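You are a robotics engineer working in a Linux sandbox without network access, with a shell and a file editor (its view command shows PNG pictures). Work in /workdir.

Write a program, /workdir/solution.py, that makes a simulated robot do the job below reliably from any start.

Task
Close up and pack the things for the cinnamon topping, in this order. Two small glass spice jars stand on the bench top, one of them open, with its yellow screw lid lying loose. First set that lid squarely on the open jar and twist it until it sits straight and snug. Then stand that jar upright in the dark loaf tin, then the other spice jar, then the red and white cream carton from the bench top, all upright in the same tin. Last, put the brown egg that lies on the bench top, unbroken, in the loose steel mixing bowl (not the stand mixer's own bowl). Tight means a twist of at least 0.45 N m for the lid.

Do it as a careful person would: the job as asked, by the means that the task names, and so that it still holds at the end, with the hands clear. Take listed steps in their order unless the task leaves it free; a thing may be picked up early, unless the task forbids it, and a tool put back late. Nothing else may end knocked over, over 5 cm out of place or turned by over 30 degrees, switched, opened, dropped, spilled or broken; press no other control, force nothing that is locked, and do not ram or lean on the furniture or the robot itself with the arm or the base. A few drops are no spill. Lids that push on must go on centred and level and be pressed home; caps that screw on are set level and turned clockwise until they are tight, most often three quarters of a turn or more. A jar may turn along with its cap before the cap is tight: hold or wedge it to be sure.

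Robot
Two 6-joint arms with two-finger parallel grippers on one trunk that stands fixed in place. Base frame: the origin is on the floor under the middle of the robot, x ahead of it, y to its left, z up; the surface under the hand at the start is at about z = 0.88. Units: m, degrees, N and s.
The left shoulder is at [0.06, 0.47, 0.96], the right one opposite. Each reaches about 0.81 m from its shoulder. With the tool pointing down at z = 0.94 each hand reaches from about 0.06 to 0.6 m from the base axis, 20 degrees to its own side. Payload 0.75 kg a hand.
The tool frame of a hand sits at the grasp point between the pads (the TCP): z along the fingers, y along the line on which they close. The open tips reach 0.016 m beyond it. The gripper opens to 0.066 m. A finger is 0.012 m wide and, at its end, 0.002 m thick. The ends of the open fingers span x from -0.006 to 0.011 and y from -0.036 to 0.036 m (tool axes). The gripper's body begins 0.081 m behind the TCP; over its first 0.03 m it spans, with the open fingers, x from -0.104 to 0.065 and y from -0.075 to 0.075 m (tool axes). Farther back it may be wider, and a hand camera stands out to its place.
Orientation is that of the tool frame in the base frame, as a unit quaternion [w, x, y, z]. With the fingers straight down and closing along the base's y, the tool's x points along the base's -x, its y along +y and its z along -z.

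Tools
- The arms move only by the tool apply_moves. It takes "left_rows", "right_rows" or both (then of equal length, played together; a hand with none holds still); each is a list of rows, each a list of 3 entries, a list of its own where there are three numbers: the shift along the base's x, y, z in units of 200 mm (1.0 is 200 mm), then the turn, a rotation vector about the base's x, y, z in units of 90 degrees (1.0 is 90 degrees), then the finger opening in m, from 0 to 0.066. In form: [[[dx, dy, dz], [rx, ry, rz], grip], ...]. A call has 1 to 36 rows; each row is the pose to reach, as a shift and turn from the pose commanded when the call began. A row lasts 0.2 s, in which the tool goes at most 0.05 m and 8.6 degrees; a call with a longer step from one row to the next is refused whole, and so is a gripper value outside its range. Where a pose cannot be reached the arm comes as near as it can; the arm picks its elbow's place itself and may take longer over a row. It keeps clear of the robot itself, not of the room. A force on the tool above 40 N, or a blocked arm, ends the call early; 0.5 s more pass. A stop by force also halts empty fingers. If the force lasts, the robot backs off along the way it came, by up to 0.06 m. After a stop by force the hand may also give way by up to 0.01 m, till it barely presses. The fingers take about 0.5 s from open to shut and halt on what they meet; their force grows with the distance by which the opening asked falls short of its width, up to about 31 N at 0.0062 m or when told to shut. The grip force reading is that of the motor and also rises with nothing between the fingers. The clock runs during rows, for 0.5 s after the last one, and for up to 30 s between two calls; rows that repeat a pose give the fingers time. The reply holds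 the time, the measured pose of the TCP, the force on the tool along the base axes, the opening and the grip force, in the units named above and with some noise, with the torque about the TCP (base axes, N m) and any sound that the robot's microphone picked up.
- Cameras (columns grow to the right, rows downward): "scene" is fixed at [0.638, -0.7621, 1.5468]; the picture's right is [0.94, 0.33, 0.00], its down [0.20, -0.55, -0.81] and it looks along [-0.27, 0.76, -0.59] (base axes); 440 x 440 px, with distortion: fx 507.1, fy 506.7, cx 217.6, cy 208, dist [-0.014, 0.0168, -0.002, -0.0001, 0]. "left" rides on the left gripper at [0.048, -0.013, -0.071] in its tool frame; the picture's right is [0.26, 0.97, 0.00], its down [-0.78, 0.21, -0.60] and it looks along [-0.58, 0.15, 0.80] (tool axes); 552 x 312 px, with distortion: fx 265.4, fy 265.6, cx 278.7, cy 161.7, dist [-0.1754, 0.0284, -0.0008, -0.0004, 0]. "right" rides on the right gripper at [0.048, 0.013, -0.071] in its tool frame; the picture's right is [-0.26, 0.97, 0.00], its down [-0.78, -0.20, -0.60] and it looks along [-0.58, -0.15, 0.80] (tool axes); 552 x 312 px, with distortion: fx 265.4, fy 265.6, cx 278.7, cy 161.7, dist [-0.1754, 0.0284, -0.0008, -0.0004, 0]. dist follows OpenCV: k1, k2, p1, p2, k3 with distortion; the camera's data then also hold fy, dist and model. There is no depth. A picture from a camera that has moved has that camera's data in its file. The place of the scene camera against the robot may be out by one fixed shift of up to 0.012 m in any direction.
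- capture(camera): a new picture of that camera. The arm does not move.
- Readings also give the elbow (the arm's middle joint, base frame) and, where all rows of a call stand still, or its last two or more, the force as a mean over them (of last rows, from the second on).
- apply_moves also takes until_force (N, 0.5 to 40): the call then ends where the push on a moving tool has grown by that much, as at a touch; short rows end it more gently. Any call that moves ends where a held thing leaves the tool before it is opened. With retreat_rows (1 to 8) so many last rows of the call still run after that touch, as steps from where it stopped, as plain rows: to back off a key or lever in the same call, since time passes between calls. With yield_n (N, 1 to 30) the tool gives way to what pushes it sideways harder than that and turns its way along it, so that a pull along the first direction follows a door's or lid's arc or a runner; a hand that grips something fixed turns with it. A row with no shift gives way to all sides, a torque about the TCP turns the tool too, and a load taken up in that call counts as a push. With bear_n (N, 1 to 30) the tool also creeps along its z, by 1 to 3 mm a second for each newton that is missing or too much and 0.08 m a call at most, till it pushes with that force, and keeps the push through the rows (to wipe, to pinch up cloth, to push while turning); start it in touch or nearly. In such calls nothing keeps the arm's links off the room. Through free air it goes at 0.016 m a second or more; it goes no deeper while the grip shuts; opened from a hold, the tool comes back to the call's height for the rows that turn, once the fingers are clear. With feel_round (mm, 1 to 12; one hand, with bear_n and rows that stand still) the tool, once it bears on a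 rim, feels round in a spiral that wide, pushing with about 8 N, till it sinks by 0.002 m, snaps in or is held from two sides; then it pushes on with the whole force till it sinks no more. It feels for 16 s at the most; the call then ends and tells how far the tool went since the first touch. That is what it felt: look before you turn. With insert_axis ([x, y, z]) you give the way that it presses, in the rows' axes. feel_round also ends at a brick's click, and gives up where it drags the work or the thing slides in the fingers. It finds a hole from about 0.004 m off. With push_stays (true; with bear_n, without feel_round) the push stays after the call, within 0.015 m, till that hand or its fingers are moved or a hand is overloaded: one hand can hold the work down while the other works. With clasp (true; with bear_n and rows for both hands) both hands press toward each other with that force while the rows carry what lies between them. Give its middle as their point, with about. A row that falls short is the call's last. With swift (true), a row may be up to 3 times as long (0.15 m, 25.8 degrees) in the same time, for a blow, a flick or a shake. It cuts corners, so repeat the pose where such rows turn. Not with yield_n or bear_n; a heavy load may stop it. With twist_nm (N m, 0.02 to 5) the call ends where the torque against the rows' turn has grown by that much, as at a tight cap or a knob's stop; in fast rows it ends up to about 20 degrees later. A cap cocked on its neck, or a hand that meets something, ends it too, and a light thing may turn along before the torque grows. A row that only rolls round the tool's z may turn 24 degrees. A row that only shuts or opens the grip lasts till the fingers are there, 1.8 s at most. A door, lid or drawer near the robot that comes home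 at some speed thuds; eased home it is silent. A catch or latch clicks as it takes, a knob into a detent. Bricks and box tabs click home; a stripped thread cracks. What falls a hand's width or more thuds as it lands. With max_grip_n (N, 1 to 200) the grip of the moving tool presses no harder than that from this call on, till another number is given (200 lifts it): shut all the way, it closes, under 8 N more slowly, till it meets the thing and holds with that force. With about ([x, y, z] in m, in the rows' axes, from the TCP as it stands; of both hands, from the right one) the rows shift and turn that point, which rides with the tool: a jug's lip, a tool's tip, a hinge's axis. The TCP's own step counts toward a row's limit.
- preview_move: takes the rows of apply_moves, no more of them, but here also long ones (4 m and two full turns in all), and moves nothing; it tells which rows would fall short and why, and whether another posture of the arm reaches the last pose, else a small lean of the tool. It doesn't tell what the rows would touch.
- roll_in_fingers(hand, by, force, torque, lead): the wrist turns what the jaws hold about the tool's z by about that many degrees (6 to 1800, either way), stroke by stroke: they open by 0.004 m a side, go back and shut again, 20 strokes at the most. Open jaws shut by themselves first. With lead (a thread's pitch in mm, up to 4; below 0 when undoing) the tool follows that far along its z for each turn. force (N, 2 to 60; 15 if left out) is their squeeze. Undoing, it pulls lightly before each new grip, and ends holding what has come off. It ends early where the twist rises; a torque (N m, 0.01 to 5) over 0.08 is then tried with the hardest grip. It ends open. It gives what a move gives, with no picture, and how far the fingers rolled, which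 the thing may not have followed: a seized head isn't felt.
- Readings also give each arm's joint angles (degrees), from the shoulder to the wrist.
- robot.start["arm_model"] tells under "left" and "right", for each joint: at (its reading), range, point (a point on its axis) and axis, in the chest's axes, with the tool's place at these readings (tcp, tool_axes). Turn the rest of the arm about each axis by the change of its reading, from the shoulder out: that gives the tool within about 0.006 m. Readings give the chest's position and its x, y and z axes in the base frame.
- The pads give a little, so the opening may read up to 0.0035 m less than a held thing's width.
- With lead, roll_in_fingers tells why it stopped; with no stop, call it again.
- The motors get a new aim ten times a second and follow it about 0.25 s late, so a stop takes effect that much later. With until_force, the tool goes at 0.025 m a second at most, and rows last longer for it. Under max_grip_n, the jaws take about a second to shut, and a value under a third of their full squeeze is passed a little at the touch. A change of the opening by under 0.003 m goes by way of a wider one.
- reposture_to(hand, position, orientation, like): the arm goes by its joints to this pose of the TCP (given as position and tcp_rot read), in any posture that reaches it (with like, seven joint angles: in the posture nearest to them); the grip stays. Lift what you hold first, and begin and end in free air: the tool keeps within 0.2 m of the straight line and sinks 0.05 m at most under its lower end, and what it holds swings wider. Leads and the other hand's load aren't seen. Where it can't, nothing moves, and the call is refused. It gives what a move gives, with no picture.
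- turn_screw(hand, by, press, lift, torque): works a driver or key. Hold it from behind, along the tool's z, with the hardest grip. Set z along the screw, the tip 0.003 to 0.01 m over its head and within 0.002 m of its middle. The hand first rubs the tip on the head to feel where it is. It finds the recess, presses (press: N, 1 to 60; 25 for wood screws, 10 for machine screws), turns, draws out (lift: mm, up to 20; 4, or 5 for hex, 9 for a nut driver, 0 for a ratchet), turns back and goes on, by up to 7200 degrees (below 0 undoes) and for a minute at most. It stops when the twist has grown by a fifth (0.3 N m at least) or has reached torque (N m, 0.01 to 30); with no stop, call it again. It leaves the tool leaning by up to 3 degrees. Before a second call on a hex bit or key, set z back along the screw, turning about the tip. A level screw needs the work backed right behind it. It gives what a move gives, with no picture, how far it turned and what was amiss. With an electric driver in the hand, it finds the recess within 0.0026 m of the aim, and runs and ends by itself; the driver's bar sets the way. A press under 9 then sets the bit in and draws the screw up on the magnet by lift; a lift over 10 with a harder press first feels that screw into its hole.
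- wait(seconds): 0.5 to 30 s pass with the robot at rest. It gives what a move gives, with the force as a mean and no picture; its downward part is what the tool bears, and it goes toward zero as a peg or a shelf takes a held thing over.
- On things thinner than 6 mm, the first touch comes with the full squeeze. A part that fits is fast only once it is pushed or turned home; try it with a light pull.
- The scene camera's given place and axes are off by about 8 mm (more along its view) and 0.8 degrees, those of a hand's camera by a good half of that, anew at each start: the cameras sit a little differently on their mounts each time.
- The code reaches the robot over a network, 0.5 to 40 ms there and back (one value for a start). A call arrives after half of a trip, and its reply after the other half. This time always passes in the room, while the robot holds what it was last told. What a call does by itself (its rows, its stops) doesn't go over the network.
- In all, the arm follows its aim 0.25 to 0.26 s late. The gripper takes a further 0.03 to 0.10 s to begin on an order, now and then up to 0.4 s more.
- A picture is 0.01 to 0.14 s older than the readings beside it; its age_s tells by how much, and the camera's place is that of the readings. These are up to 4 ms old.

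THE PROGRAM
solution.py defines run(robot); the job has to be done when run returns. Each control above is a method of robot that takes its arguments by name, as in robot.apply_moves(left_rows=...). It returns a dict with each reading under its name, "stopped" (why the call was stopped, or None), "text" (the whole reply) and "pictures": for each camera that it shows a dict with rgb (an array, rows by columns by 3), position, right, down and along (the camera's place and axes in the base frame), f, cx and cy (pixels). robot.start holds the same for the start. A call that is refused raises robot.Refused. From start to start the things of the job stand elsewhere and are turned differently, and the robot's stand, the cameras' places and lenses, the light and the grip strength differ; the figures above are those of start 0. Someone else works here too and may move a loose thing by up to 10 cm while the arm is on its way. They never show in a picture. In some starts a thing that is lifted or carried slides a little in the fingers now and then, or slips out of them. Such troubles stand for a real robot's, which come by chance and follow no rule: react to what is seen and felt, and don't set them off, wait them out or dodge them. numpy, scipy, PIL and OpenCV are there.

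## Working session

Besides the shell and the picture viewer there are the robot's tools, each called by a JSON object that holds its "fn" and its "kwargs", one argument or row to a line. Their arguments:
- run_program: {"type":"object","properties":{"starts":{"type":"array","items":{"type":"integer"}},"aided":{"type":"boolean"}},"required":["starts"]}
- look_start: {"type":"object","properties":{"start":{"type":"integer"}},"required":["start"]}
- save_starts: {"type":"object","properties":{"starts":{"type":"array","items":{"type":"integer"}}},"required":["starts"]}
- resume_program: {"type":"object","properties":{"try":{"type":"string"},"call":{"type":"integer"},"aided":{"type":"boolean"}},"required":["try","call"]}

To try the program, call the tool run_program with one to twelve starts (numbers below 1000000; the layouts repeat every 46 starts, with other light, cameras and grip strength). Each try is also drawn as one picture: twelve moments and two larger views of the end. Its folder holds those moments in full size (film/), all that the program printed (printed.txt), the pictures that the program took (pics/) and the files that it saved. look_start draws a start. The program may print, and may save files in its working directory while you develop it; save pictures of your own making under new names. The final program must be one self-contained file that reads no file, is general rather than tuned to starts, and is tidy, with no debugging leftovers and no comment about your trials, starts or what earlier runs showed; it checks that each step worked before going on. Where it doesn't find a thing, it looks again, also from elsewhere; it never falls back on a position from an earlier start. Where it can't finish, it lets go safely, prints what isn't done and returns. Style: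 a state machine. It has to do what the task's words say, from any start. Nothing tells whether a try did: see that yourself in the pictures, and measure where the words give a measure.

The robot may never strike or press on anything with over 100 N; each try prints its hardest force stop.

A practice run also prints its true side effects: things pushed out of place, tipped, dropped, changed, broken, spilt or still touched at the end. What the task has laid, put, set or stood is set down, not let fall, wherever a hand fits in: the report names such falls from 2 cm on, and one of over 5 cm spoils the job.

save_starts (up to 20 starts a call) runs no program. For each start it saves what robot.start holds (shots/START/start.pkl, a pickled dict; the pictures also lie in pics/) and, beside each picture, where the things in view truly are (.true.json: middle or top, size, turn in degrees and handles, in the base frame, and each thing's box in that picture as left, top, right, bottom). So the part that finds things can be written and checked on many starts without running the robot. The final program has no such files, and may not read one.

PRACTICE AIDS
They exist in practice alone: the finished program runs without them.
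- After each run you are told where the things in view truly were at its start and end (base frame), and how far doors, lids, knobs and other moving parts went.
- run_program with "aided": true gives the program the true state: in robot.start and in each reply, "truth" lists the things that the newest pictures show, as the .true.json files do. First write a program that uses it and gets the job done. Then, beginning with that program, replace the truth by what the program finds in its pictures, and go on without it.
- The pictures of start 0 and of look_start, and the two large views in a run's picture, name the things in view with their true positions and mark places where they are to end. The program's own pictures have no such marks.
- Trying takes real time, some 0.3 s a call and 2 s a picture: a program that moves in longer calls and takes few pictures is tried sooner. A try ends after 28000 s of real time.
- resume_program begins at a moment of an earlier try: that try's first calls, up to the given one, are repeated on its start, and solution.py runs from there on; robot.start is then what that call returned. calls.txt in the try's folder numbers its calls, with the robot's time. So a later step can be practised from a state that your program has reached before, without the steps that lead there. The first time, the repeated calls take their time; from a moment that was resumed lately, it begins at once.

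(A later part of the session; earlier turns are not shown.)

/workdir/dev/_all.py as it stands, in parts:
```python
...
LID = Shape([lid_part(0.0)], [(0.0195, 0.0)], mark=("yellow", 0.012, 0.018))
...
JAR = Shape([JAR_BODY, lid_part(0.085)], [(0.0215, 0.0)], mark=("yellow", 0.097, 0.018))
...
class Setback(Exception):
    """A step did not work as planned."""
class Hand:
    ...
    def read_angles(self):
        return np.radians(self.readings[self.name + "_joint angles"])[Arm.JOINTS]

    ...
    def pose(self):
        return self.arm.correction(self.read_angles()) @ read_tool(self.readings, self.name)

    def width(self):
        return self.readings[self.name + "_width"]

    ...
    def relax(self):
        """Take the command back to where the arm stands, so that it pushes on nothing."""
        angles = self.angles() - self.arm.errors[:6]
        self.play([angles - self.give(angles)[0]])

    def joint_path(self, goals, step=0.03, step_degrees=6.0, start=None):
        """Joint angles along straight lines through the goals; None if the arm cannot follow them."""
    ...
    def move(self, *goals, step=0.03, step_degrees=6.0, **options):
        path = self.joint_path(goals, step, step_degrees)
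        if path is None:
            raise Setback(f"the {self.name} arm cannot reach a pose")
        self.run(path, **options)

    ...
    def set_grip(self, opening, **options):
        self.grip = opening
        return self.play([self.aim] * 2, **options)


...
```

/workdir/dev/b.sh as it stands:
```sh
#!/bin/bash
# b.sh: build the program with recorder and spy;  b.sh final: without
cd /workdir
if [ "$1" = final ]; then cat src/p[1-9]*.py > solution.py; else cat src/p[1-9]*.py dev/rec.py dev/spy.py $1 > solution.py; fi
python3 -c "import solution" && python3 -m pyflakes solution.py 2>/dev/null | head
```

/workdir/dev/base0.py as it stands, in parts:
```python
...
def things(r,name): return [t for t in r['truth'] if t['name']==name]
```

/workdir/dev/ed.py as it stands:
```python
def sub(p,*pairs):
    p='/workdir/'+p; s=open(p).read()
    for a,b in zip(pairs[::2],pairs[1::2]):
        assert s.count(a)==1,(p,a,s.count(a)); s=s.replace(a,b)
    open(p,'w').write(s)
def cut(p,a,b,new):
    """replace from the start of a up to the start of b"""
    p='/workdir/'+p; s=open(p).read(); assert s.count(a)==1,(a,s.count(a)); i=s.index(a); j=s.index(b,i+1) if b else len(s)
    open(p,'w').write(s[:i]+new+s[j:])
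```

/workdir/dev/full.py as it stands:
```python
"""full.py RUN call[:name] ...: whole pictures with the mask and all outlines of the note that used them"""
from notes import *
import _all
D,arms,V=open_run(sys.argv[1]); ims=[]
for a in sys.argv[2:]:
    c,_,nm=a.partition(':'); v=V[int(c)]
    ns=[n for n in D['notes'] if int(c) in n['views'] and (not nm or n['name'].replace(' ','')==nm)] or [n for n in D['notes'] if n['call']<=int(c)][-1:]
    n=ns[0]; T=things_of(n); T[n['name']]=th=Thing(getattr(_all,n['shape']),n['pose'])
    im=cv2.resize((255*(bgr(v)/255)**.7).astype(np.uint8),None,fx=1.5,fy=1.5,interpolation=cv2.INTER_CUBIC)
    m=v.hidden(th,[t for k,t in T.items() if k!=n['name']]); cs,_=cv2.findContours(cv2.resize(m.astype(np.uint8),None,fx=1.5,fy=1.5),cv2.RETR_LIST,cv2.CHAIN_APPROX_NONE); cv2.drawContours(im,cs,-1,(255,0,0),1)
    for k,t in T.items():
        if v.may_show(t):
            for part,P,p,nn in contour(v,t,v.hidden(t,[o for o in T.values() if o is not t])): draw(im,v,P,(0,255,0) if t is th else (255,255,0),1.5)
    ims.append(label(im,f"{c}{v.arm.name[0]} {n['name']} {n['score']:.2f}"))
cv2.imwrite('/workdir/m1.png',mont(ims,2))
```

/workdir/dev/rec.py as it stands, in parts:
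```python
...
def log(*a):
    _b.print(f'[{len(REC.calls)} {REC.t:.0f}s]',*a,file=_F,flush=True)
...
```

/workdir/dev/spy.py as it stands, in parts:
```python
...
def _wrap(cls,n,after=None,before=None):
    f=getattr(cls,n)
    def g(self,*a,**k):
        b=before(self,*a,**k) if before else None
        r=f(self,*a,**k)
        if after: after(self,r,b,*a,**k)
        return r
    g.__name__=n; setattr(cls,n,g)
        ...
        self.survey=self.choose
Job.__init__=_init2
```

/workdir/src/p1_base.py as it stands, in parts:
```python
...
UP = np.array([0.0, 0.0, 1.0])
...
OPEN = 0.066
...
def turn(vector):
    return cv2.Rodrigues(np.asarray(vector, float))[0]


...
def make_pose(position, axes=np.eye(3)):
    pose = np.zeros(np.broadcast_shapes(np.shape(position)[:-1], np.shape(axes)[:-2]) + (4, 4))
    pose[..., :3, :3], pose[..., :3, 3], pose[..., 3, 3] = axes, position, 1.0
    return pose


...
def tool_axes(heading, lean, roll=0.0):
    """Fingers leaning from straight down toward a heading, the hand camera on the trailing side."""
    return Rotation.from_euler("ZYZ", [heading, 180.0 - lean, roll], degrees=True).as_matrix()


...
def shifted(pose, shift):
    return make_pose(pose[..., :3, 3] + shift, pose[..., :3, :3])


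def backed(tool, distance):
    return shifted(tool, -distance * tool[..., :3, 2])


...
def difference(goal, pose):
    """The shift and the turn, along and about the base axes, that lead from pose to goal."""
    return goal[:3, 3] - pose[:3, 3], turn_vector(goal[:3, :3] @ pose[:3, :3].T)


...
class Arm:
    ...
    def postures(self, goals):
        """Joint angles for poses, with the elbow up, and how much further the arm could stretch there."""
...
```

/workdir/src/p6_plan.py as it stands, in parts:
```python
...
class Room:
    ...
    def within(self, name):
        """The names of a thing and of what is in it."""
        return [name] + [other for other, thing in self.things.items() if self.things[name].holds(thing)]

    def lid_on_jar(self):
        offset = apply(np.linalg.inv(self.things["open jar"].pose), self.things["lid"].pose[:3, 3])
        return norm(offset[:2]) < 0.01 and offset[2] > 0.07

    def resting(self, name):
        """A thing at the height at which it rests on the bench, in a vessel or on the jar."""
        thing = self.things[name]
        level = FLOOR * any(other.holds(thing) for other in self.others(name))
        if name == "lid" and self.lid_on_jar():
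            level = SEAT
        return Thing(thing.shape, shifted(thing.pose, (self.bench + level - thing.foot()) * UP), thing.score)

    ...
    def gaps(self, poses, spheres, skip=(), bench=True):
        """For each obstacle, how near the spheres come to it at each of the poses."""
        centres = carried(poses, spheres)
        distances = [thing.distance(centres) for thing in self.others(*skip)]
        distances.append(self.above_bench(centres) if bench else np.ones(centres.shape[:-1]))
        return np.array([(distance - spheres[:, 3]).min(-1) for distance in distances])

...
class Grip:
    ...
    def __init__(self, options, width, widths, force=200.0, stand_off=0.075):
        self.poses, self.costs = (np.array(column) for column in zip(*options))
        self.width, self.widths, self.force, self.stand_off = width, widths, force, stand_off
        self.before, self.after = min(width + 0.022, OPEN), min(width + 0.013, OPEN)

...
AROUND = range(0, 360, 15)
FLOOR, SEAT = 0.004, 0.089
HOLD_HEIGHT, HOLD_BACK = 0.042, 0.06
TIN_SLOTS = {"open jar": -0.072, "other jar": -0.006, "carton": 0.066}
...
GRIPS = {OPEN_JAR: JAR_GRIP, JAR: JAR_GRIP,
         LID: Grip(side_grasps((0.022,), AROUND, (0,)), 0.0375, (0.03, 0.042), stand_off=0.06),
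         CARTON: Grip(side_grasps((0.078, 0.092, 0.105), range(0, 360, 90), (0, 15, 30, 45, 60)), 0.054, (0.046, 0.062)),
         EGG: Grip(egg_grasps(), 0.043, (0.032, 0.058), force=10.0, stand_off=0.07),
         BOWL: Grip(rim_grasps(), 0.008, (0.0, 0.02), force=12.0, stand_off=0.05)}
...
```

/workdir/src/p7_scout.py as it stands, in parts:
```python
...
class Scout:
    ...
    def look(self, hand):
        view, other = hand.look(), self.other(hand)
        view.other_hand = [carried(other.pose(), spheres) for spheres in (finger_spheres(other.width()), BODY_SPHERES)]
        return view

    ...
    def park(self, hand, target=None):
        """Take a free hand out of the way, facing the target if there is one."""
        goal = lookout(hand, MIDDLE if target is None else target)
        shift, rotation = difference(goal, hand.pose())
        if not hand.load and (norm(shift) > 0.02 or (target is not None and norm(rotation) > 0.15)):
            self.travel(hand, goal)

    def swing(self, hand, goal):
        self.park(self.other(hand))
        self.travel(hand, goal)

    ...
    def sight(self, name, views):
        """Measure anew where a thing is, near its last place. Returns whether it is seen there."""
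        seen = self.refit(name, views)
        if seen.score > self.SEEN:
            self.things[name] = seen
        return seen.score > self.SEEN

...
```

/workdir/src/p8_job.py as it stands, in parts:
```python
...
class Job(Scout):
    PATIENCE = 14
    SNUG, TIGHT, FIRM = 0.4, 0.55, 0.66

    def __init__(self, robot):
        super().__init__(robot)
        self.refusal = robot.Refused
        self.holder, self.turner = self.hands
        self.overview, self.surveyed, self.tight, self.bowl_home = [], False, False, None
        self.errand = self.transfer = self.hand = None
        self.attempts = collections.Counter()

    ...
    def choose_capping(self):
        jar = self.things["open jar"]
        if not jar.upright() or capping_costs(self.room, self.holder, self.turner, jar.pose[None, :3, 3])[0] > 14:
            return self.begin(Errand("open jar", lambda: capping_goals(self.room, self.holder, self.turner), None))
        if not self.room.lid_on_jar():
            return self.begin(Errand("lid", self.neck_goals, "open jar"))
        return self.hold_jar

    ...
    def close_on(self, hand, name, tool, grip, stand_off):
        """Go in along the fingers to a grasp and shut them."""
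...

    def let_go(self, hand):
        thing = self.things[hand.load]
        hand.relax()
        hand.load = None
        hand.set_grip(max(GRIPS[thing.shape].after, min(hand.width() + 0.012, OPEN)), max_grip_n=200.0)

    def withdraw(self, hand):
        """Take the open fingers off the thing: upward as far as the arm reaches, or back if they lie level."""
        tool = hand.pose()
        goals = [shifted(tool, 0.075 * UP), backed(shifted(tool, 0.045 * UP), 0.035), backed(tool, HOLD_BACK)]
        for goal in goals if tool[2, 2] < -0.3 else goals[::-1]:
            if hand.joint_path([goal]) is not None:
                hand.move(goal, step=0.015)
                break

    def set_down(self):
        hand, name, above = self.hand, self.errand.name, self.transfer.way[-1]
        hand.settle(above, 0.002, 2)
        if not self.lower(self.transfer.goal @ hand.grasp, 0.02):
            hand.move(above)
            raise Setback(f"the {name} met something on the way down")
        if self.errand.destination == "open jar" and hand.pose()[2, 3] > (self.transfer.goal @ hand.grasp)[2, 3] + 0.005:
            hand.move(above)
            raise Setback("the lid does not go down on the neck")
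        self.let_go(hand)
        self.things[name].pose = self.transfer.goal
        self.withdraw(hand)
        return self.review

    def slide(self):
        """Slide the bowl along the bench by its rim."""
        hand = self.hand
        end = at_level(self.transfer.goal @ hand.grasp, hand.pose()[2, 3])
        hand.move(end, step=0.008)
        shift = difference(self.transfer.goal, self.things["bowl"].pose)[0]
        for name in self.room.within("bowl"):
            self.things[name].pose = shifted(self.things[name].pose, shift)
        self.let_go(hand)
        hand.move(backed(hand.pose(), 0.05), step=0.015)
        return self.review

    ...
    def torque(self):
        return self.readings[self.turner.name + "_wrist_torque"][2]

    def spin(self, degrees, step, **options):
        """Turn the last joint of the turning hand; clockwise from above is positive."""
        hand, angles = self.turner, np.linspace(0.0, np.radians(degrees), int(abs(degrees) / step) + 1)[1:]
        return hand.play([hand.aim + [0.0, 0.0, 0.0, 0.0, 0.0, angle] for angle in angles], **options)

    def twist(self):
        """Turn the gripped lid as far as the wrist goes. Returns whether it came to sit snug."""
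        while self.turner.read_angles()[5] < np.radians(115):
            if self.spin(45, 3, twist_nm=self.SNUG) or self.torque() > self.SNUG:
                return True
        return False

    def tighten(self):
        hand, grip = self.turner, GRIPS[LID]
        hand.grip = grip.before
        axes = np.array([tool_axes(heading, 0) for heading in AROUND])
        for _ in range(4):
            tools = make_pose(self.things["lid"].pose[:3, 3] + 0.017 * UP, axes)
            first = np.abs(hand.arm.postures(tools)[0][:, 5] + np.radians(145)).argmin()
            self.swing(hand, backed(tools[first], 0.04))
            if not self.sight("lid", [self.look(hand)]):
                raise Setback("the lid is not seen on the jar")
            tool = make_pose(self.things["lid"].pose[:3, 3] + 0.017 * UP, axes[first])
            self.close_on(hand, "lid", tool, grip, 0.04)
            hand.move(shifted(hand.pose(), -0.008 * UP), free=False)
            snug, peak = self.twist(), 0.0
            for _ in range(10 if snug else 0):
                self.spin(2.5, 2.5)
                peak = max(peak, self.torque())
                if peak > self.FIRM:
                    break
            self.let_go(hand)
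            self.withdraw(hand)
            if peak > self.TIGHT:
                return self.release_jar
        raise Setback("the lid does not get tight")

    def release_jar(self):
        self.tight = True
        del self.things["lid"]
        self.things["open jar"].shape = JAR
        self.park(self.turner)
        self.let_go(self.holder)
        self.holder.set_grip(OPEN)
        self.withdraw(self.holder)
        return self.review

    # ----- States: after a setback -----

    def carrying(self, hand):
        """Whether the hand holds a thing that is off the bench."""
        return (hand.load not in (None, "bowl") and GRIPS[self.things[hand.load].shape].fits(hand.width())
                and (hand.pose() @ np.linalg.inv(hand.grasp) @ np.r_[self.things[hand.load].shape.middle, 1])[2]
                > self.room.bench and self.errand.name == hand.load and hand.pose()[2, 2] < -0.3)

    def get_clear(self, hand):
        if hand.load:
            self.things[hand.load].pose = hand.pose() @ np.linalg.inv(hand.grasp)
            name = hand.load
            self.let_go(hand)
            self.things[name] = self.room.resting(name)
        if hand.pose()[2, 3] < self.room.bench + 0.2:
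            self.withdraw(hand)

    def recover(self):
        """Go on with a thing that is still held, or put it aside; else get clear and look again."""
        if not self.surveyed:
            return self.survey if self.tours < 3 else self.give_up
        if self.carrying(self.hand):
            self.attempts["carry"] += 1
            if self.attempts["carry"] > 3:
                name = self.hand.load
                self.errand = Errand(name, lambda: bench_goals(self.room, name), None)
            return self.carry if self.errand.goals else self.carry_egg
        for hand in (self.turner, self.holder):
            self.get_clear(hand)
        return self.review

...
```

```bash
cd /workdir && python3 - <<'EOF'
import sys; sys.path.insert(0,'dev')
from ed import *
P='src/p8_job.py'
cut(P,'    def twist(self):','    # ----- States: after a setback','''    def twist(self):
        """Turn the gripped lid as far as the wrist goes. Returns whether it came to sit snug."""
        while self.turner.read_angles()[5] < np.radians(110):
            before = self.turner.read_angles()[5]
            stopped = self.spin(45, 3, twist_nm=self.SNUG)
            self.turned += np.degrees(self.turner.read_angles()[5] - before)
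            if "torque" in (stopped or "") or self.torque() > self.SNUG:
                return True
            if stopped:
                raise Setback(f"the twist was stopped: {stopped}")
        return False

    def firm_up(self):
        """Turn on in small steps until the lid is firm or the jar turns along. Returns the highest torque."""
        peak = 0.0
        for _ in range(10):
            self.spin(2.5, 2.5)
            peak = max(peak, self.torque())
            if peak > self.FIRM:
                break
        return peak

    def grip_lid(self):
        """Grip the lid from above, with the wrist wound back, and press it lightly on the neck."""
        hand, grip = self.turner, GRIPS[LID]
        hand.grip = grip.before
        axes = np.array([tool_axes(heading, 0) for heading in AROUND])
        tools = make_pose(self.things["lid"].pose[:3, 3] + LID_HOLD * UP, axes)
        first = np.abs(hand.arm.postures(tools)[0][:, 5] + np.radians(145)).argmin()
        self.swing(hand, backed(tools[first], 0.04))
        if not (self.sight("lid", [self.look(hand)]) and self.room.lid_on_jar()):
            raise Setback("the lid is not seen on the jar")
        self.close_on(hand, "lid", make_pose(self.things["lid"].pose[:3, 3] + LID_HOLD * UP, axes[first]), grip, 0.04)
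        hand.move(shifted(hand.pose(), -0.008 * UP), free=False)

    def tighten(self):
        """One stroke on the lid. A lid that binds at once is cocked; one that never binds is off the thread."""
        self.grip_lid()
        snug = self.twist()
        if snug and self.turned < self.LEAST_TURN:
            self.spin(-self.turned, 3)
        elif snug:
            self.attempts["firm up"] += 1
            self.tight = self.firm_up() > (self.TIGHT if self.attempts["firm up"] < 3 else self.ENOUGH)
        self.things["open jar"].pose[:2, 3] = self.things["lid"].pose[:2, 3] = self.turner.pose()[:2, 3]
        self.holder.grasp = np.linalg.inv(self.things["open jar"].pose) @ self.holder.pose()
        if self.tight:
            self.turner.load = None
            del self.things["lid"]
            self.things["open jar"].shape = JAR
        self.let_go(self.turner)
        self.withdraw(self.turner)
        if self.tight:
            return self.release_jar
        if self.attempts["firm up"] > 4:
            return self.give_up
        if self.turned < self.LEAST_TURN or (self.turned > self.MOST_TURN and not snug):
            self.turned = None
            raise Setback("the lid does not run on its thread")
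        return self.tighten

    def release_jar(self):
        """Leave the jar standing well on the bench."""
        hand, jar = self.holder, self.things["open jar"]
        self.park(self.turner)
        inward = np.array([self.room.edge + 0.036 - jar.pose[0, 3], 0.0, 0.0])
        free = self.room.gaps(shifted(jar.pose, inward), JAR.skin, ["open jar"], False).min() > 0.01
        if inward[0] > 0.005 and free and hand.joint_path([shifted(hand.pose(), inward)]) is not None:
            hand.move(shifted(hand.pose(), inward), step=0.005)
        hand.grip = OPEN
        self.let_go(hand)
        self.withdraw(hand)
        return self.review

''')
sub(P,'''    SNUG, TIGHT, FIRM = 0.4, 0.55, 0.66
''','''    # Torque readings, which hold about 0.08 N m of the wrist's own friction, and degrees of turn.
    SNUG, ENOUGH, TIGHT, FIRM = 0.4, 0.53, 0.58, 0.68
    LEAST_TURN, MOST_TURN = 100, 800
''',
'''        self.overview, self.surveyed, self.tight, self.bowl_home = [], False, False, None
''','''        self.overview, self.surveyed, self.bowl_home = [], False, None
        self.turned, self.tight = None, False
''',
'''        if not self.room.lid_on_jar():
            return self.begin''','''        if self.turned is None or not self.room.lid_on_jar():
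            return self.begin''',
'''        self.things[name].pose = self.transfer.goal
''','''        self.things[name].pose = self.transfer.goal
        if self.errand.destination == "open jar":
            self.turned = 0.0
''')
cut(P,'    def let_go(self, hand):','    def withdraw','''    def let_go(self, hand):
        """Take the load off the arm and open the fingers just clear of the thing."""
        hand.relax()
        if hand.load:
            self.things[hand.load].pose, hand.load = hand.pose() @ np.linalg.inv(hand.grasp), None
        hand.set_grip(np.clip(hand.width() + 0.014, hand.grip, OPEN), max_grip_n=200.0)

''')
cut(P,'    def get_clear(self, hand):','    def recover','''    def get_clear(self, hand):
        name = hand.load
        if not hand.grip:
            self.let_go(hand)
        if name:
            self.things[name] = self.room.resting(name)
        if hand.pose()[2, 3] < self.room.bench + 0.2:
            self.withdraw(hand)

''')
sub(P,'''        shift = difference(self.transfer.goal, self.things["bowl"].pose)[0]
        for name in self.room.within("bowl"):
            self.things[name].pose = shifted(self.things[name].pose, shift)
        self.let_go(hand)
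''','''        shift = difference(self.transfer.goal, self.things["bowl"].pose)[0]
        for name in self.room.within("bowl")[1:]:
            self.things[name].pose = shifted(self.things[name].pose, shift)
        self.let_go(hand)
        self.things["bowl"].pose = self.transfer.goal
''')
sub('src/p6_plan.py','HOLD_HEIGHT, HOLD_BACK = 0.042, 0.06','HOLD_HEIGHT, HOLD_BACK, LID_HOLD = 0.042, 0.06, 0.017',
'min(width + 0.013, OPEN)','min(width + 0.014, OPEN)')
sub('dev/spy.py',"Job.__init__=_init2","""Job.__init__=_init2
def _tight(self,r,b): log('   turned',self.turned,'tight',self.tight)
_wrap(Job,'tighten',_tight)""")
EOF
dev/b.sh
```

```text
(no output)
```

{"fn": "run_program", "kwargs": {
  "starts": [0,1,3,4,5,7,10,12],
  "aided": true
}}

```text
start 0: the program ran to its end; ended at 471 s after 272 calls; force stops 3, the hardest at 40 N; side effects: none; picture: runs/021_start0/film.png
truly, at the start (base frame, m): spice jar middle [0.4, -0.166, 0.93], turned 113.0 degrees; tin top [0.416, 0.02, 0.884], turned 93.0 degrees; spice jar middle [0.299, 0.19, 0.93], turned 9.0 degrees; single cream carton middle [0.435, 0.357, 0.946], turned -38.0 degrees; egg middle [0.285, -0.323, 0.899], turned 34.0 degrees; bowl top [0.661, -0.28, 0.884], turned -158.0 degrees; lid middle [0.435, 0.357, 1.011], turned -38.0 degrees; lid middle [0.31, -0.12, 0.889], turned -90.0 degrees; loaf tin middle [0.416, 0.02, 0.915], turned 93.0 degrees; lid middle [0.299, 0.19, 0.974], turned 9.0 degrees; stand mixer beater middle [0.7, 0.49, 1.011], turned to 0.0 degrees (shut 0.0, open 180.0); mixer bowl middle [0.7, 0.472, 0.996], turned -90.0 degrees; microwave power dial middle [0.646, 0.741, 1.074], turned to 180.0 degrees (shut 0.0, open 180.0)
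truly, at the end (base frame, m): spice jar middle [0.42, -0.048, 0.934], turned 92.0 degrees; tin top [0.416, 0.02, 0.884], turned 93.0 degrees; spice jar middle [0.417, 0.009, 0.934], turned 11.0 degrees; single cream carton middle [0.413, 0.085, 0.95], turned -86.0 degrees; egg middle [0.653, -0.283, 0.903], turned -46.0 degrees; bowl top [0.661, -0.28, 0.884], turned -158.0 degrees; lid middle [0.413, 0.085, 1.015], turned -86.0 degrees; lid middle [0.42, -0.048, 0.979], turned -29.0 degrees; lid middle [0.417, 0.009, 0.978], turned 11.0 degrees
truly, parts that move: stand mixer beater turns from 0 (shut) to 180 (open) degrees: 0 at the start, 0 to 0 on the way, 0 at the end; microwave power dial turns from 0 (shut) to 180 (open) degrees: 180 at the start, 180 to 180 on the way, 180 at the end; second steel cabinet drawer slides from 0 (shut) to 475 (open) mm: 0 at the start, 0 to 0 on the way, 0 at the end; top steel cabinet drawer slides from 0 (shut) to 475 (open) mm: 0 at the start, 0 to 0 on the way, 0 at the end; stand mixer head turns from 0 (shut) to 50 (open) degrees: -0 at the start, -0 to -0 on the way, -0 at the end; dial turns from 0 (shut) to 355 (open) degrees: 0 at the start, 0 to 0 on the way, 0 at the end
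Setback in tighten: the fingers met something on the way to the lid
Setback in carry_egg: the right arm was stopped: stopped in row 3 (right hand): the force on the tool passed its limit at 40 N (the readings are from after the stop); the commanded pose is now the measured one
Setback in carry_egg: the right arm was stopped: stopped in row 4 (right hand): the force on the tool passed its limit at 40 N (the readings are from after the stop); the commanded pose is now the measured one
Setback in review: the right arm was stopped: stopped in row 3 (right hand): the force on the tool passed its limit at 40 N (the readings are from after the stop); the commanded pose is now the measured one
The job is done.

start 1: the program ran to its end; ended at 1080 s after 588 calls; force stops 0; side effects: none; picture: runs/021_start1/film.png
truly, at the start (base frame, m): spice jar middle [0.318, -0.239, 0.93], turned 40.0 degrees; spice jar middle [0.311, 0.03, 0.93], turned -108.0 degrees; single cream carton middle [0.437, 0.253, 0.946], turned -158.0 degrees; egg middle [0.355, -0.222, 0.9], turned 8.0 degrees; lid middle [0.31, -0.12, 0.889], turned -90.0 degrees; lid middle [0.437, 0.253, 1.011], turned -158.0 degrees; lid middle [0.311, 0.03, 0.974], turned -108.0 degrees; loaf tin middle [0.44, 0.0, 0.915], turned -90.0 degrees; stand mixer beater middle [0.7, 0.49, 1.011], turned to 0.0 degrees (shut 0.0, open 180.0); mixer bowl middle [0.7, 0.472, 0.996], turned -90.0 degrees; microwave power dial middle [0.646, 0.741, 1.074], turned to 180.0 degrees (shut 0.0, open 180.0)
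truly, at the end (base frame, m): spice jar middle [0.442, -0.071, 0.934], turned 48.0 degrees; tin top [0.44, 0.0, 0.884], turned -90.0 degrees; spice jar middle [0.441, -0.009, 0.934], turned -93.0 degrees; single cream carton middle [0.44, 0.068, 0.95], turned -180.0 degrees; egg middle [0.666, -0.267, 0.904], turned 75.0 degrees; lid middle [0.44, 0.068, 1.015], turned -180.0 degrees; lid middle [0.442, -0.071, 0.979], turned -11.0 degrees
truly, parts that move: stand mixer beater turns from 0 (shut) to 180 (open) degrees: 0 at the start, 0 to 0 on the way, 0 at the end; microwave power dial turns from 0 (shut) to 180 (open) degrees: 180 at the start, 180 to 180 on the way, 180 at the end; top steel cabinet drawer slides from 0 (shut) to 475 (open) mm: 0 at the start, 0 to 0 on the way, 0 at the end; second steel cabinet drawer slides from 0 (shut) to 475 (open) mm: 0 at the start, 0 to 0 on the way, 0 at the end; stand mixer head turns from 0 (shut) to 50 (open) degrees: -0 at the start, -0 to -0 on the way, -0 at the end; dial turns from 0 (shut) to 355 (open) degrees: 0 at the start, 0 to 0 on the way, 0 at the end
Setback in carry: the egg cannot be found
Setback in set_down: the lid does not go down on the neck
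Setback in set_down: the lid does not go down on the neck
Setback in set_down: the lid does not go down on the neck
Setback in review: the egg cannot be found
Setback in review: the egg cannot be found
Setback in review: the egg cannot be found
Setback in review: the egg cannot be found
Setback in review: the egg cannot be found
The job is done.

start 3: the program ran to its end; ended at 966 s after 504 calls; force stops 0; side effects: none; picture: runs/021_start3/film.png
truly, at the start (base frame, m): spice jar middle [0.462, -0.124, 0.93], turned -93.0 degrees; tin top [0.49, 0.05, 0.884], turned -90.0 degrees; spice jar middle [0.342, 0.222, 0.93], turned -71.0 degrees; single cream carton middle [0.444, 0.397, 0.946], turned 5.0 degrees; egg middle [0.366, -0.208, 0.9], turned -123.0 degrees; lid middle [0.342, 0.222, 0.974], turned -71.0 degrees; lid middle [0.36, -0.07, 0.889], turned -90.0 degrees; loaf tin middle [0.49, 0.05, 0.915], turned -90.0 degrees
truly, at the end (base frame, m): spice jar middle [0.49, -0.025, 0.934], turned -116.0 degrees; spice jar middle [0.492, 0.041, 0.934], turned -70.0 degrees; single cream carton middle [0.493, 0.114, 0.95], turned 1.0 degrees; egg middle [0.653, -0.24, 0.903], turned 143.0 degrees; lid middle [0.493, 0.114, 1.015], turned 1.0 degrees; lid middle [0.492, 0.041, 0.978], turned -70.0 degrees
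truly, parts that move: top steel cabinet drawer slides from 0 (shut) to 475 (open) mm: 0 at the start, 0 to 0 on the way, 0 at the end; second steel cabinet drawer slides from 0 (shut) to 475 (open) mm: 0 at the start, 0 to 0 on the way, 0 at the end; stand mixer beater turns from 0 (shut) to 180 (open) degrees: 0 at the start, 0 to 0 on the way, 0 at the end; stand mixer head turns from 0 (shut) to 50 (open) degrees: -0 at the start, -0 to -0 on the way, -0 at the end; microwave timer dial turns from 0 (shut) to 300 (open) degrees: 0 at the start, 0 to 0 on the way, 0 at the end; microwave power dial turns from 0 (shut) to 180 (open) degrees: 180 at the start, 180 to 180 on the way, 180 at the end; right bench fridge door turns from 0 (shut) to 105 (open) degrees: 0 at the start, 0 to 0 on the way, 0 at the end
solution.py:1754: RuntimeWarning: invalid value encountered in arccos
  log('   plan',t.hand.name,f'cost {t.cost:.1f} lean {np.degrees(np.arccos(-a[2,2])):.0f} h {t.grasp[2,3]:.3f} q',np.degrees(t.hand.arm.postures(a)[0]).round(0),'goal',None if t.goal is None else t.goal[:3,3])
Setback in set_down: the lid does not go down on the neck
Setback in review: the egg cannot be found
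Setback in review: the egg cannot be found
Setback in review: the egg cannot be found
Setback in review: the egg cannot be found
Setback in review: the egg cannot be found
The job is done.

start 4: the program ran to its end; ended at 366 s after 212 calls; force stops 0; side effects: cinnamon tipped; picture: runs/021_start4/film.png
truly, at the start (base frame, m): spice jar middle [0.406, -0.211, 0.93], turned 83.0 degrees; tin top [0.44, 0.05, 0.884], turned -90.0 degrees; spice jar middle [0.316, 0.168, 0.93], turned -139.0 degrees; single cream carton middle [0.373, 0.26, 0.946], turned 4.0 degrees; egg middle [0.524, -0.385, 0.9], turned 165.0 degrees; lid middle [0.316, 0.168, 0.974], turned -139.0 degrees; lid middle [0.373, 0.26, 1.011], turned 4.0 degrees; lid middle [0.31, -0.07, 0.889], turned -90.0 degrees; loaf tin middle [0.44, 0.05, 0.915], turned -90.0 degrees; raw bun middle [0.616, 0.13, 0.902]
truly, at the end (base frame, m): spice jar middle [0.446, -0.018, 0.934], turned 88.0 degrees; tin top [0.44, 0.05, 0.884], turned -90.0 degrees; spice jar middle [0.363, 0.198, 0.902], turned 115.0 degrees; single cream carton middle [0.373, 0.26, 0.946], turned 4.0 degrees; egg middle [0.524, -0.385, 0.9], turned 165.0 degrees; lid middle [0.373, 0.26, 1.011], turned 4.0 degrees; lid middle [0.446, -0.018, 0.979], turned 0.0 degrees; baking tray middle [0.384, -0.703, 0.893], turned -82.0 degrees; stiff baking liner middle [0.384, -0.703, 0.882], turned -82.0 degrees
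truly, parts that move: top steel cabinet drawer slides from 0 (shut) to 475 (open) mm: 0 at the start, 0 to 0 on the way, 0 at the end; second steel cabinet drawer slides from 0 (shut) to 475 (open) mm: 0 at the start, 0 to 0 on the way, 0 at the end
Setback in pick: the left arm was stopped: stopped in row 8 (left hand): the held thing left the tool; the commanded pose is now the measured one
Setback in choose: there is no way to move the other jar
Setback in choose: there is no way to move the other jar
Setback in choose: there is no way to move the other jar
Setback in choose: there is no way to move the other jar
Setback in choose: there is no way to move the other jar
Setback in choose: there is no way to move the other jar
Setback in choose: there is no way to move the other jar
Not done: stand the other jar in the tin; stand the carton in the tin; put the egg in the bowl

start 5: the program ran to its end; ended at 556 s after 316 calls; force stops 2, the hardest at 40 N; side effects: none; picture: runs/021_start5/film.png
truly, at the start (base frame, m): spice jar middle [0.34, -0.264, 0.93], turned -75.0 degrees; spice jar middle [0.296, 0.14, 0.93], turned 69.0 degrees; single cream carton middle [0.331, 0.23, 0.946], turned 89.0 degrees; egg middle [0.457, -0.401, 0.899], turned 137.0 degrees; lid middle [0.331, 0.23, 1.011], turned 89.0 degrees; lid middle [0.31, -0.12, 0.889], turned -90.0 degrees; loaf tin middle [0.44, 0.0, 0.915], turned -90.0 degrees; lid middle [0.296, 0.14, 0.974], turned 69.0 degrees; stand mixer beater middle [0.7, 0.49, 1.011], turned to 0.0 degrees (shut 0.0, open 180.0); mixer bowl middle [0.7, 0.472, 0.996], turned -90.0 degrees; microwave power dial middle [0.646, 0.741, 1.074], turned to 180.0 degrees (shut 0.0, open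 180.0)
truly, at the end (base frame, m): spice jar middle [0.443, -0.068, 0.934], turned -73.0 degrees; tin top [0.44, 0.0, 0.884], turned -90.0 degrees; spice jar middle [0.443, -0.008, 0.934], turned 10.0 degrees; single cream carton middle [0.444, 0.064, 0.95], turned 90.0 degrees; lid middle [0.444, 0.064, 1.015], turned 90.0 degrees; lid middle [0.443, -0.068, 0.979], turned -18.0 degrees
truly, parts that move: stand mixer beater turns from 0 (shut) to 180 (open) degrees: 0 at the start, 0 to 0 on the way, 0 at the end; microwave power dial turns from 0 (shut) to 180 (open) degrees: 180 at the start, 180 to 180 on the way, 180 at the end; top steel cabinet drawer slides from 0 (shut) to 475 (open) mm: 0 at the start, 0 to 0 on the way, 0 at the end; second steel cabinet drawer slides from 0 (shut) to 475 (open) mm: 0 at the start, 0 to 0 on the way, 0 at the end
Setback in carry_egg: the right arm was stopped: stopped in row 5 (right hand): the force on the tool passed its limit at 40 N (the readings are from after the stop); the commanded pose is now the measured one
Setback in carry_egg: the right arm was stopped: stopped in row 3 (right hand): the force on the tool passed its limit at 40 N (the readings are from after the stop); the commanded pose is now the measured one
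The job is done.

start 7: the program ran to its end; ended at 571 s after 304 calls; force stops 0; side effects: none; picture: runs/021_start7/film.png
truly, at the start (base frame, m): spice jar middle [0.546, -0.276, 0.93], turned 94.0 degrees; tin top [0.468, -0.034, 0.884], turned 88.0 degrees; spice jar middle [0.352, 0.054, 0.93], turned -147.0 degrees; single cream carton middle [0.339, 0.185, 0.946], turned 106.0 degrees; egg middle [0.379, -0.316, 0.899], turned 15.0 degrees; bowl top [0.71, -0.167, 0.884], turned 95.0 degrees; lid middle [0.36, -0.17, 0.889], turned -90.0 degrees; lid middle [0.352, 0.054, 0.974], turned -147.0 degrees; lid middle [0.339, 0.185, 1.011], turned 106.0 degrees; loaf tin middle [0.468, -0.034, 0.915], turned 88.0 degrees
truly, at the end (base frame, m): spice jar middle [0.467, -0.103, 0.934], turned 122.0 degrees; spice jar middle [0.469, -0.036, 0.934], turned -175.0 degrees; single cream carton middle [0.472, 0.031, 0.95], turned 88.0 degrees; egg middle [0.701, -0.163, 0.903], turned -60.0 degrees; bowl top [0.709, -0.158, 0.884], turned 88.0 degrees; lid middle [0.467, -0.103, 0.979], turned 5.0 degrees; lid middle [0.472, 0.031, 1.015], turned 88.0 degrees; lid middle [0.469, -0.036, 0.978], turned -175.0 degrees
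truly, parts that move: top steel cabinet drawer slides from 0 (shut) to 475 (open) mm: 0 at the start, 0 to 0 on the way, 0 at the end; second steel cabinet drawer slides from 0 (shut) to 475 (open) mm: 0 at the start, 0 to 0 on the way, 0 at the end
Setback in slide: the right arm was stopped: stopped in row 4 (right hand): the held thing left the tool; the commanded pose is now the measured one
The job is done.

start 10: the program ran to its end; ended at 598 s after 320 calls; force stops 0; side effects: none; picture: runs/021_start10/film.png
truly, at the start (base frame, m): spice jar middle [0.447, -0.194, 0.93], turned -153.0 degrees; tin top [0.466, 0.089, 0.884], turned 179.0 degrees; spice jar middle [0.387, 0.358, 0.93], turned -6.0 degrees; single cream carton middle [0.49, 0.413, 0.946], turned -41.0 degrees; egg middle [0.492, -0.254, 0.9], turned -20.0 degrees; lid middle [0.41, -0.07, 0.889], turned -90.0 degrees; loaf tin middle [0.466, 0.089, 0.915], turned 179.0 degrees; lid middle [0.387, 0.358, 0.974], turned -6.0 degrees; lid middle [0.49, 0.413, 1.011], turned -41.0 degrees
truly, at the end (base frame, m): spice jar middle [0.541, 0.087, 0.934], turned -108.0 degrees; tin top [0.466, 0.089, 0.884], turned 179.0 degrees; spice jar middle [0.482, 0.087, 0.934], turned -19.0 degrees; single cream carton middle [0.399, 0.089, 0.95], turned -93.0 degrees; lid middle [0.399, 0.089, 1.015], turned -93.0 degrees; lid middle [0.482, 0.087, 0.978], turned -19.0 degrees; loaf tin middle [0.466, 0.089, 0.915], turned 179.0 degrees; lid middle [0.541, 0.087, 0.979], turned 49.0 degrees
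truly, parts that move: top steel cabinet drawer slides from 0 (shut) to 475 (open) mm: 0 at the start, 0 to 0 on the way, 0 at the end; second steel cabinet drawer slides from 0 (shut) to 475 (open) mm: 0 at the start, 0 to 0 on the way, 0 at the end; right bench fridge door turns from 0 (shut) to 105 (open) degrees: 0 at the start, 0 to 0 on the way, 0 at the end; stand mixer beater turns from 0 (shut) to 180 (open) degrees: 0 at the start, 0 to 0 on the way, 0 at the end; stand mixer head turns from 0 (shut) to 50 (open) degrees: -0 at the start, -0 to -0 on the way, -0 at the end; dial turns from 0 (shut) to 355 (open) degrees: 0 at the start, 0 to 0 on the way, 0 at the end
Setback in set_down: the open jar met something on the way down
Setback in set_down: the open jar met something on the way down
Setback in set_down: the open jar met something on the way down
The job is done.

start 12: the program ran to its end; ended at 580 s after 308 calls; force stops 0; side effects: none; picture: runs/021_start12/film.png
truly, at the start (base frame, m): spice jar middle [0.371, -0.206, 0.93], turned 178.0 degrees; tin top [0.49, 0.05, 0.884], turned -90.0 degrees; spice jar middle [0.383, 0.272, 0.93], turned -43.0 degrees; single cream carton middle [0.485, 0.329, 0.946], turned 167.0 degrees; egg middle [0.586, -0.346, 0.9], turned 76.0 degrees; bowl top [0.74, -0.187, 0.884], turned -92.0 degrees; lid middle [0.485, 0.329, 1.011], turned 167.0 degrees; lid middle [0.383, 0.272, 0.974], turned -43.0 degrees; lid middle [0.36, -0.07, 0.889], turned -90.0 degrees; loaf tin middle [0.49, 0.05, 0.915], turned -90.0 degrees
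truly, at the end (base frame, m): spice jar middle [0.487, -0.029, 0.934], turned 151.0 degrees; spice jar middle [0.492, 0.042, 0.934], turned -57.0 degrees; single cream carton middle [0.492, 0.116, 0.95], turned 89.0 degrees; egg middle [0.767, -0.187, 0.903], turned -155.0 degrees; bowl top [0.742, -0.186, 0.884], turned -102.0 degrees; lid middle [0.492, 0.116, 1.015], turned 89.0 degrees; lid middle [0.492, 0.042, 0.978], turned -57.0 degrees
truly, parts that move: top steel cabinet drawer slides from 0 (shut) to 475 (open) mm: 0 at the start, 0 to 0 on the way, 0 at the end; second steel cabinet drawer slides from 0 (shut) to 475 (open) mm: 0 at the start, 0 to 0 on the way, 0 at the end; stand mixer beater turns from 0 (shut) to 180 (open) degrees: 0 at the start, 0 to 0 on the way, 0 at the end; dial turns from 0 (shut) to 355 (open) degrees: 0 at the start, 0 to 0 on the way, 0 at the end
The job is done.
```

```bash
cd /workdir; cat > dev/ctx.sh <<'EOF'
#!/bin/bash
# ctx.sh RUN PATTERN BEFORE AFTER [nth]: compact log lines round the nth match
f=$(ls -d /workdir/runs/$1* | head -1)/out.txt; n=$(grep -n "$2" $f | sed -n "${5:-1}p" | cut -d: -f1)
sed -n "$((n>$3?n-$3:1)),$((n+$4))p" $f | sed -E 's/^\[([0-9]+) [0-9]+s\] +/\1 /; s/ real [0-9]+s//; s/  +/ /g; s/\[ /[/g; s/ \]/]/g; s/\. / /g; s/\.\]/]/g; s/ \(the readings.*//; s/; the commanded.*//' | cut -c1-150
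EOF
chmod +x dev/ctx.sh; dev/ctx.sh 021_start0 "fingers met" 7 0; echo; dev/ctx.sh 021_start1 "does not go down" 12 0; echo;  dev/ctx.sh 021_start1 "== review lid" 12 3; echo; dev/ctx.sh 021_start3 "does not go down" 10 0; echo; dev/ctx.sh 021_start10 "met something" 7 0
```

```text
103 l [0.2888 -0.0216 0.9253] err [0.2 0.2 0.4] 0.2 F [-1 16 6] w 0.066 
104 grip l 0.0 w 0.0412 31.1 [0.2891 -0.0228 0.9253] 
105 == tighten open jar
106 r [0.2937 -0.0227 1.0261] err [0.7 3.1 0.3] 0.6 F [-14 -25 -10] w 0.0592 
107 sight lid [107] d [1.2 4 0.3] [0.2943 -0.0218 0.9691] tilt0 s0.50 
108 r [0.2926 -0.0237 0.9786] err [-1.7 -1.9 -7.5] 0.5 F [15 26 6] w 0.0592 
109 r [0.2933 -0.0242 1.0337] err [-1 -2.5 7.6] 0.1 F [-14 -24 -12] w 0.0592 
109 !! Setback in tighten: the fingers met something on the way to the lid

103 sight open jar [103] d [6.6 -1.4 -0.3] [0.2916 -0.0464 0.8824] tilt0 s0.27 NOT SEEN
104 track open jar [104] d [2 1 -2] 0.54 wide [2 3 -1] 0.48
105 r [0.2857 -0.0462 1.0335] err [-0.4 -1.1 0.2] 0.5 F [-9 -19 -9] w 0.0382 
106 truth lid [0.288, -0.049, 1.02] -90.0 1
106 load lid [106] w 0.0382 slid(tool) [0.1 0.1 0.1] [-0 -0.4 0] [0.2846 -0.0459 1.013] tilt1 s0.47 
106 sight open jar [106] d [1.6 2.8 1.5] [0.2866 -0.0422 0.8842] tilt0 s0.50 
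106 == set_down lid
107 r [0.2881 -0.0418 1.0342] err [0.4 0.4 0.7] 0.3 F [-10 -21 -10] w 0.0382 
108 r [0.2877 -0.0411 1.009] err [-0 1.1 -0.8] 0.5 F [11 22 5] w 0.0382 
109 r [0.288 -0.0426 1.0092] err [0.3 -0.4 -0.5] 0.3 F [8 14 1] w 0.0382 
110 r [0.2876 -0.0417 1.0019] err [-0.1 0.5 11.2] 1.3 F [7 15 16] w 0.0382 press 
111 r [0.2873 -0.0427 1.0343] err [-0.4 -0.4 0.8] 0.5 F [-11 -21 -9] w 0.0382 
111 !! Setback in set_down: the lid does not go down on the neck

129 r [0.2994 -0.1503 1.0362] err [-0.9 -0.2 -2.8] 0.5 F [11 15 6] w 0.0382 
130 truth lid [0.302, -0.153, 1.023] -105.0 3
130 load lid [130] w 0.0382 slid(tool) [-0.2 -0.4 -0.2] [0 2.4 0] [0.2983 -0.1507 1.0159] tilt3 s0.66 
131 == set_down lid
132 r [0.3002 -0.1504 1.0377] err [0.7 0.2 1.6] 0.2 F [11 15 6] w 0.0382 
133 r [0.2991 -0.1497 0.9231] err [-0.4 1 4.1] 0.4 F [1 2 6] w 0.0382 
134 r [0.3003 -0.1511 0.9183] err [0.8 -0.4 -0.8] 0.1 F [1 2 6] w 0.0382 
135 r [0.2991 -0.1508 0.9183] err [-0.4 -0.1 -0.8] 0.4 F [-3 -5 -4] w 0.0382 
136 r [0.2992 -0.15 0.9026] err [-0.3 0.6 2.6] 0.1 F [3 4 13] w 0.0382 press 
137 r [0.2996 -0.1499 0.9024] err [0.1 0.8 7.4] 0.5 F [0 3 23] w 0.0382 press 
139 grip r 0.052199999999999996 w 0.052 0.0 [0.2995 -0.1497 0.9025] 
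140 r [0.3009 -0.1513 0.9737] err [1.4 -1.5 -3.8] 0.4 F [-0 1 -9] w 0.052 
140 == review lid
141 truth lid [0.302, -0.152, 0.889] -120.0 0
142 l [0.2714 0.3793 1.1707] err [1.4 -0.7 0.7] 0.2 F [-1 -4 2] w 0.0661 
143 r [0.2704 -0.3773 1.171] err [0.4 2.7 1] 0.4 F [9 5 8] w 0.052 

78 load lid [78] w 0.0381 slid(tool) [-0.1 0.2 0.1] [-0 -0 0] [0.3386 -0.1305 1.0051] tilt0 s0.74 
78 sight open jar [78] d [-0.7 -1.1 -0.3] [0.3363 -0.1326 0.8823] tilt0 s0.66 
78 == set_down lid
79 r [0.3352 -0.1324 1.0249] err [-0.5 -0.1 -0.3] 0.2 F [11 13 4] w 0.0381 
80 r [0.3356 -0.1327 1.0086] err [-0 -0.3 1.2] 0.1 F [2 3 7] w 0.0381 
81 r [0.3358 -0.1332 1.0066] err [0.2 -0.8 -0.8] 0.4 F [1 -0 4] w 0.0381 
82 r [0.3348 -0.133 1.0076] err [-0.8 -0.6 0.1] 0.3 F [-11 -15 -7] w 0.0381 
83 r [0.3352 -0.1321 1.0076] err [-0.5 0.2 0.1] 0.1 F [-12 -13 -5] w 0.0381 
84 r [0.337 -0.1305 1.0008] err [1.4 1.8 12.4] 1.6 F [4 7 23] w 0.0381 press 
85 r [0.3355 -0.1322 1.0232] err [-0.2 0.1 -2] 0.3 F [-11 -12 -9] w 0.0381 
85 !! Setback in set_down: the lid does not go down on the neck

148 truth lid [0.539, 0.088, 1.063] 49.0 0
148 load open jar [148] w 0.0409 slid(tool) [0 0 0] [0 0 0] [0.5457 0.0808 0.9729] tilt0 s0.60 KEPT
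149 track tin [149] d [-3 2 -2] 0.67 wide [-4 0 -1] 0.61
149 == set_down open jar
150 l [0.5485 0.0825 1.0425] err [0.5 0.5 0.8] 0.4 F [-0 -2 0] w 0.0409 
151 l [0.5481 0.0829 0.9806] err [0.1 0.8 7] 0.6 F [2 -2 4] w 0.0409 
152 l [0.5473 0.0814 1.0361] err [-0.7 -0.7 -5.6] 0.6 F [4 -4 -10] w 0.0409 
152 !! Setback in set_down: the open jar met something on the way down
```

```bash
cd /workdir/dev && python3 full.py 021_start1 103:openjar 106:openjar && cp ../m1.png ../a.png && dev_ctx=$(./ctx.sh 021_start3 "does not go down" 0 14) && echo "$dev_ctx" | cut -c1-130 && python3 full.py 021_start3 78:openjar 86:openjar && python3 -c "
import cv2,numpy as np
cv2.imwrite('../m1.png',np.vstack([cv2.imread('../a.png'),cv2.imread('../m1.png')]))"; grep "truth spice" ../runs/021_start3/out.txt | head -4; grep "truth lid" ../runs/021_start3/out.txt | head -4; grep "truth spice" ../runs/021_start1/out.txt | head -4
```

```text
85 !! Setback in set_down: the lid does not go down on the neck
85 == recover lid
85 == carry lid
86 truth lid [0.338, -0.137, 1.012] -45.0 1
86 load lid [86] w 0.0381 slid(tool) [0.4 0.4 -0.5] [0 0.3 -0] [0.3358 -0.1319 1.0036] tilt1 s0.76 
86 sight open jar [86] d [0.5 0.9 0.2] [0.3368 -0.1317 0.8825] tilt0 s0.66 
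86 == set_down lid
87 r [0.3374 -0.1314 1.0242] err [1 0.7 1] 0.4 F [12 14 5] w 0.0381 
88 r [0.3361 -0.1316 1.0082] err [-0.3 0.5 1.1] 0.5 F [3 3 7] w 0.0381 
89 r [0.3361 -0.133 1.0061] err [-0.3 -0.9 -1] 0.7 F [-12 -14 -6] w 0.0381 
90 r [0.3368 -0.1315 1.0068] err [0.5 0.6 -0.3] 0.4 F [13 17 5] w 0.0381 
91 r [0.3367 -0.1322 0.9903] err [0.4 -0.1 2.2] 0.4 F [4 3 8] w 0.0381 press 
92 r [0.3381 -0.1319 0.9895] err [1.8 0.2 6.4] 0.9 F [2 2 12] w 0.0381 press 
94 grip r 0.0521 w 0.0519 0.0 [0.3377 -0.1323 0.9898] 
95 r [0.3371 -0.133 1.0656] err [-0.7 -0.7 0.8] 0.4 F [-12 -14 -9] w 0.0519 
[56 137s]       truth spice jar [0.46, -0.126, 0.944] -93.0 1
[59 140s]       truth spice jar [0.337, -0.138, 0.946] -98.0 1
[66 147s]       truth spice jar [0.338, -0.137, 0.93] -99.0 0
[96 190s]       truth spice jar [0.335, -0.134, 0.93] -99.0 0
[76 166s]       truth lid [0.359, -0.072, 1.013] -91.0 0
[78 169s]       truth lid [0.34, -0.135, 1.013] -60.0 1
[86 178s]       truth lid [0.338, -0.137, 1.012] -45.0 1
[96 190s]       truth lid [0.335, -0.134, 0.977] -30.0 0
[55 133s]       truth spice jar [0.318, -0.239, 0.988] 41.0 0
[58 137s]       truth spice jar [0.291, -0.048, 0.988] 55.0 1
[68 148s]       truth spice jar [0.289, -0.045, 0.93] 56.0 0
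[169 298s]       truth spice jar [0.291, -0.043, 0.93] 56.0 0
```

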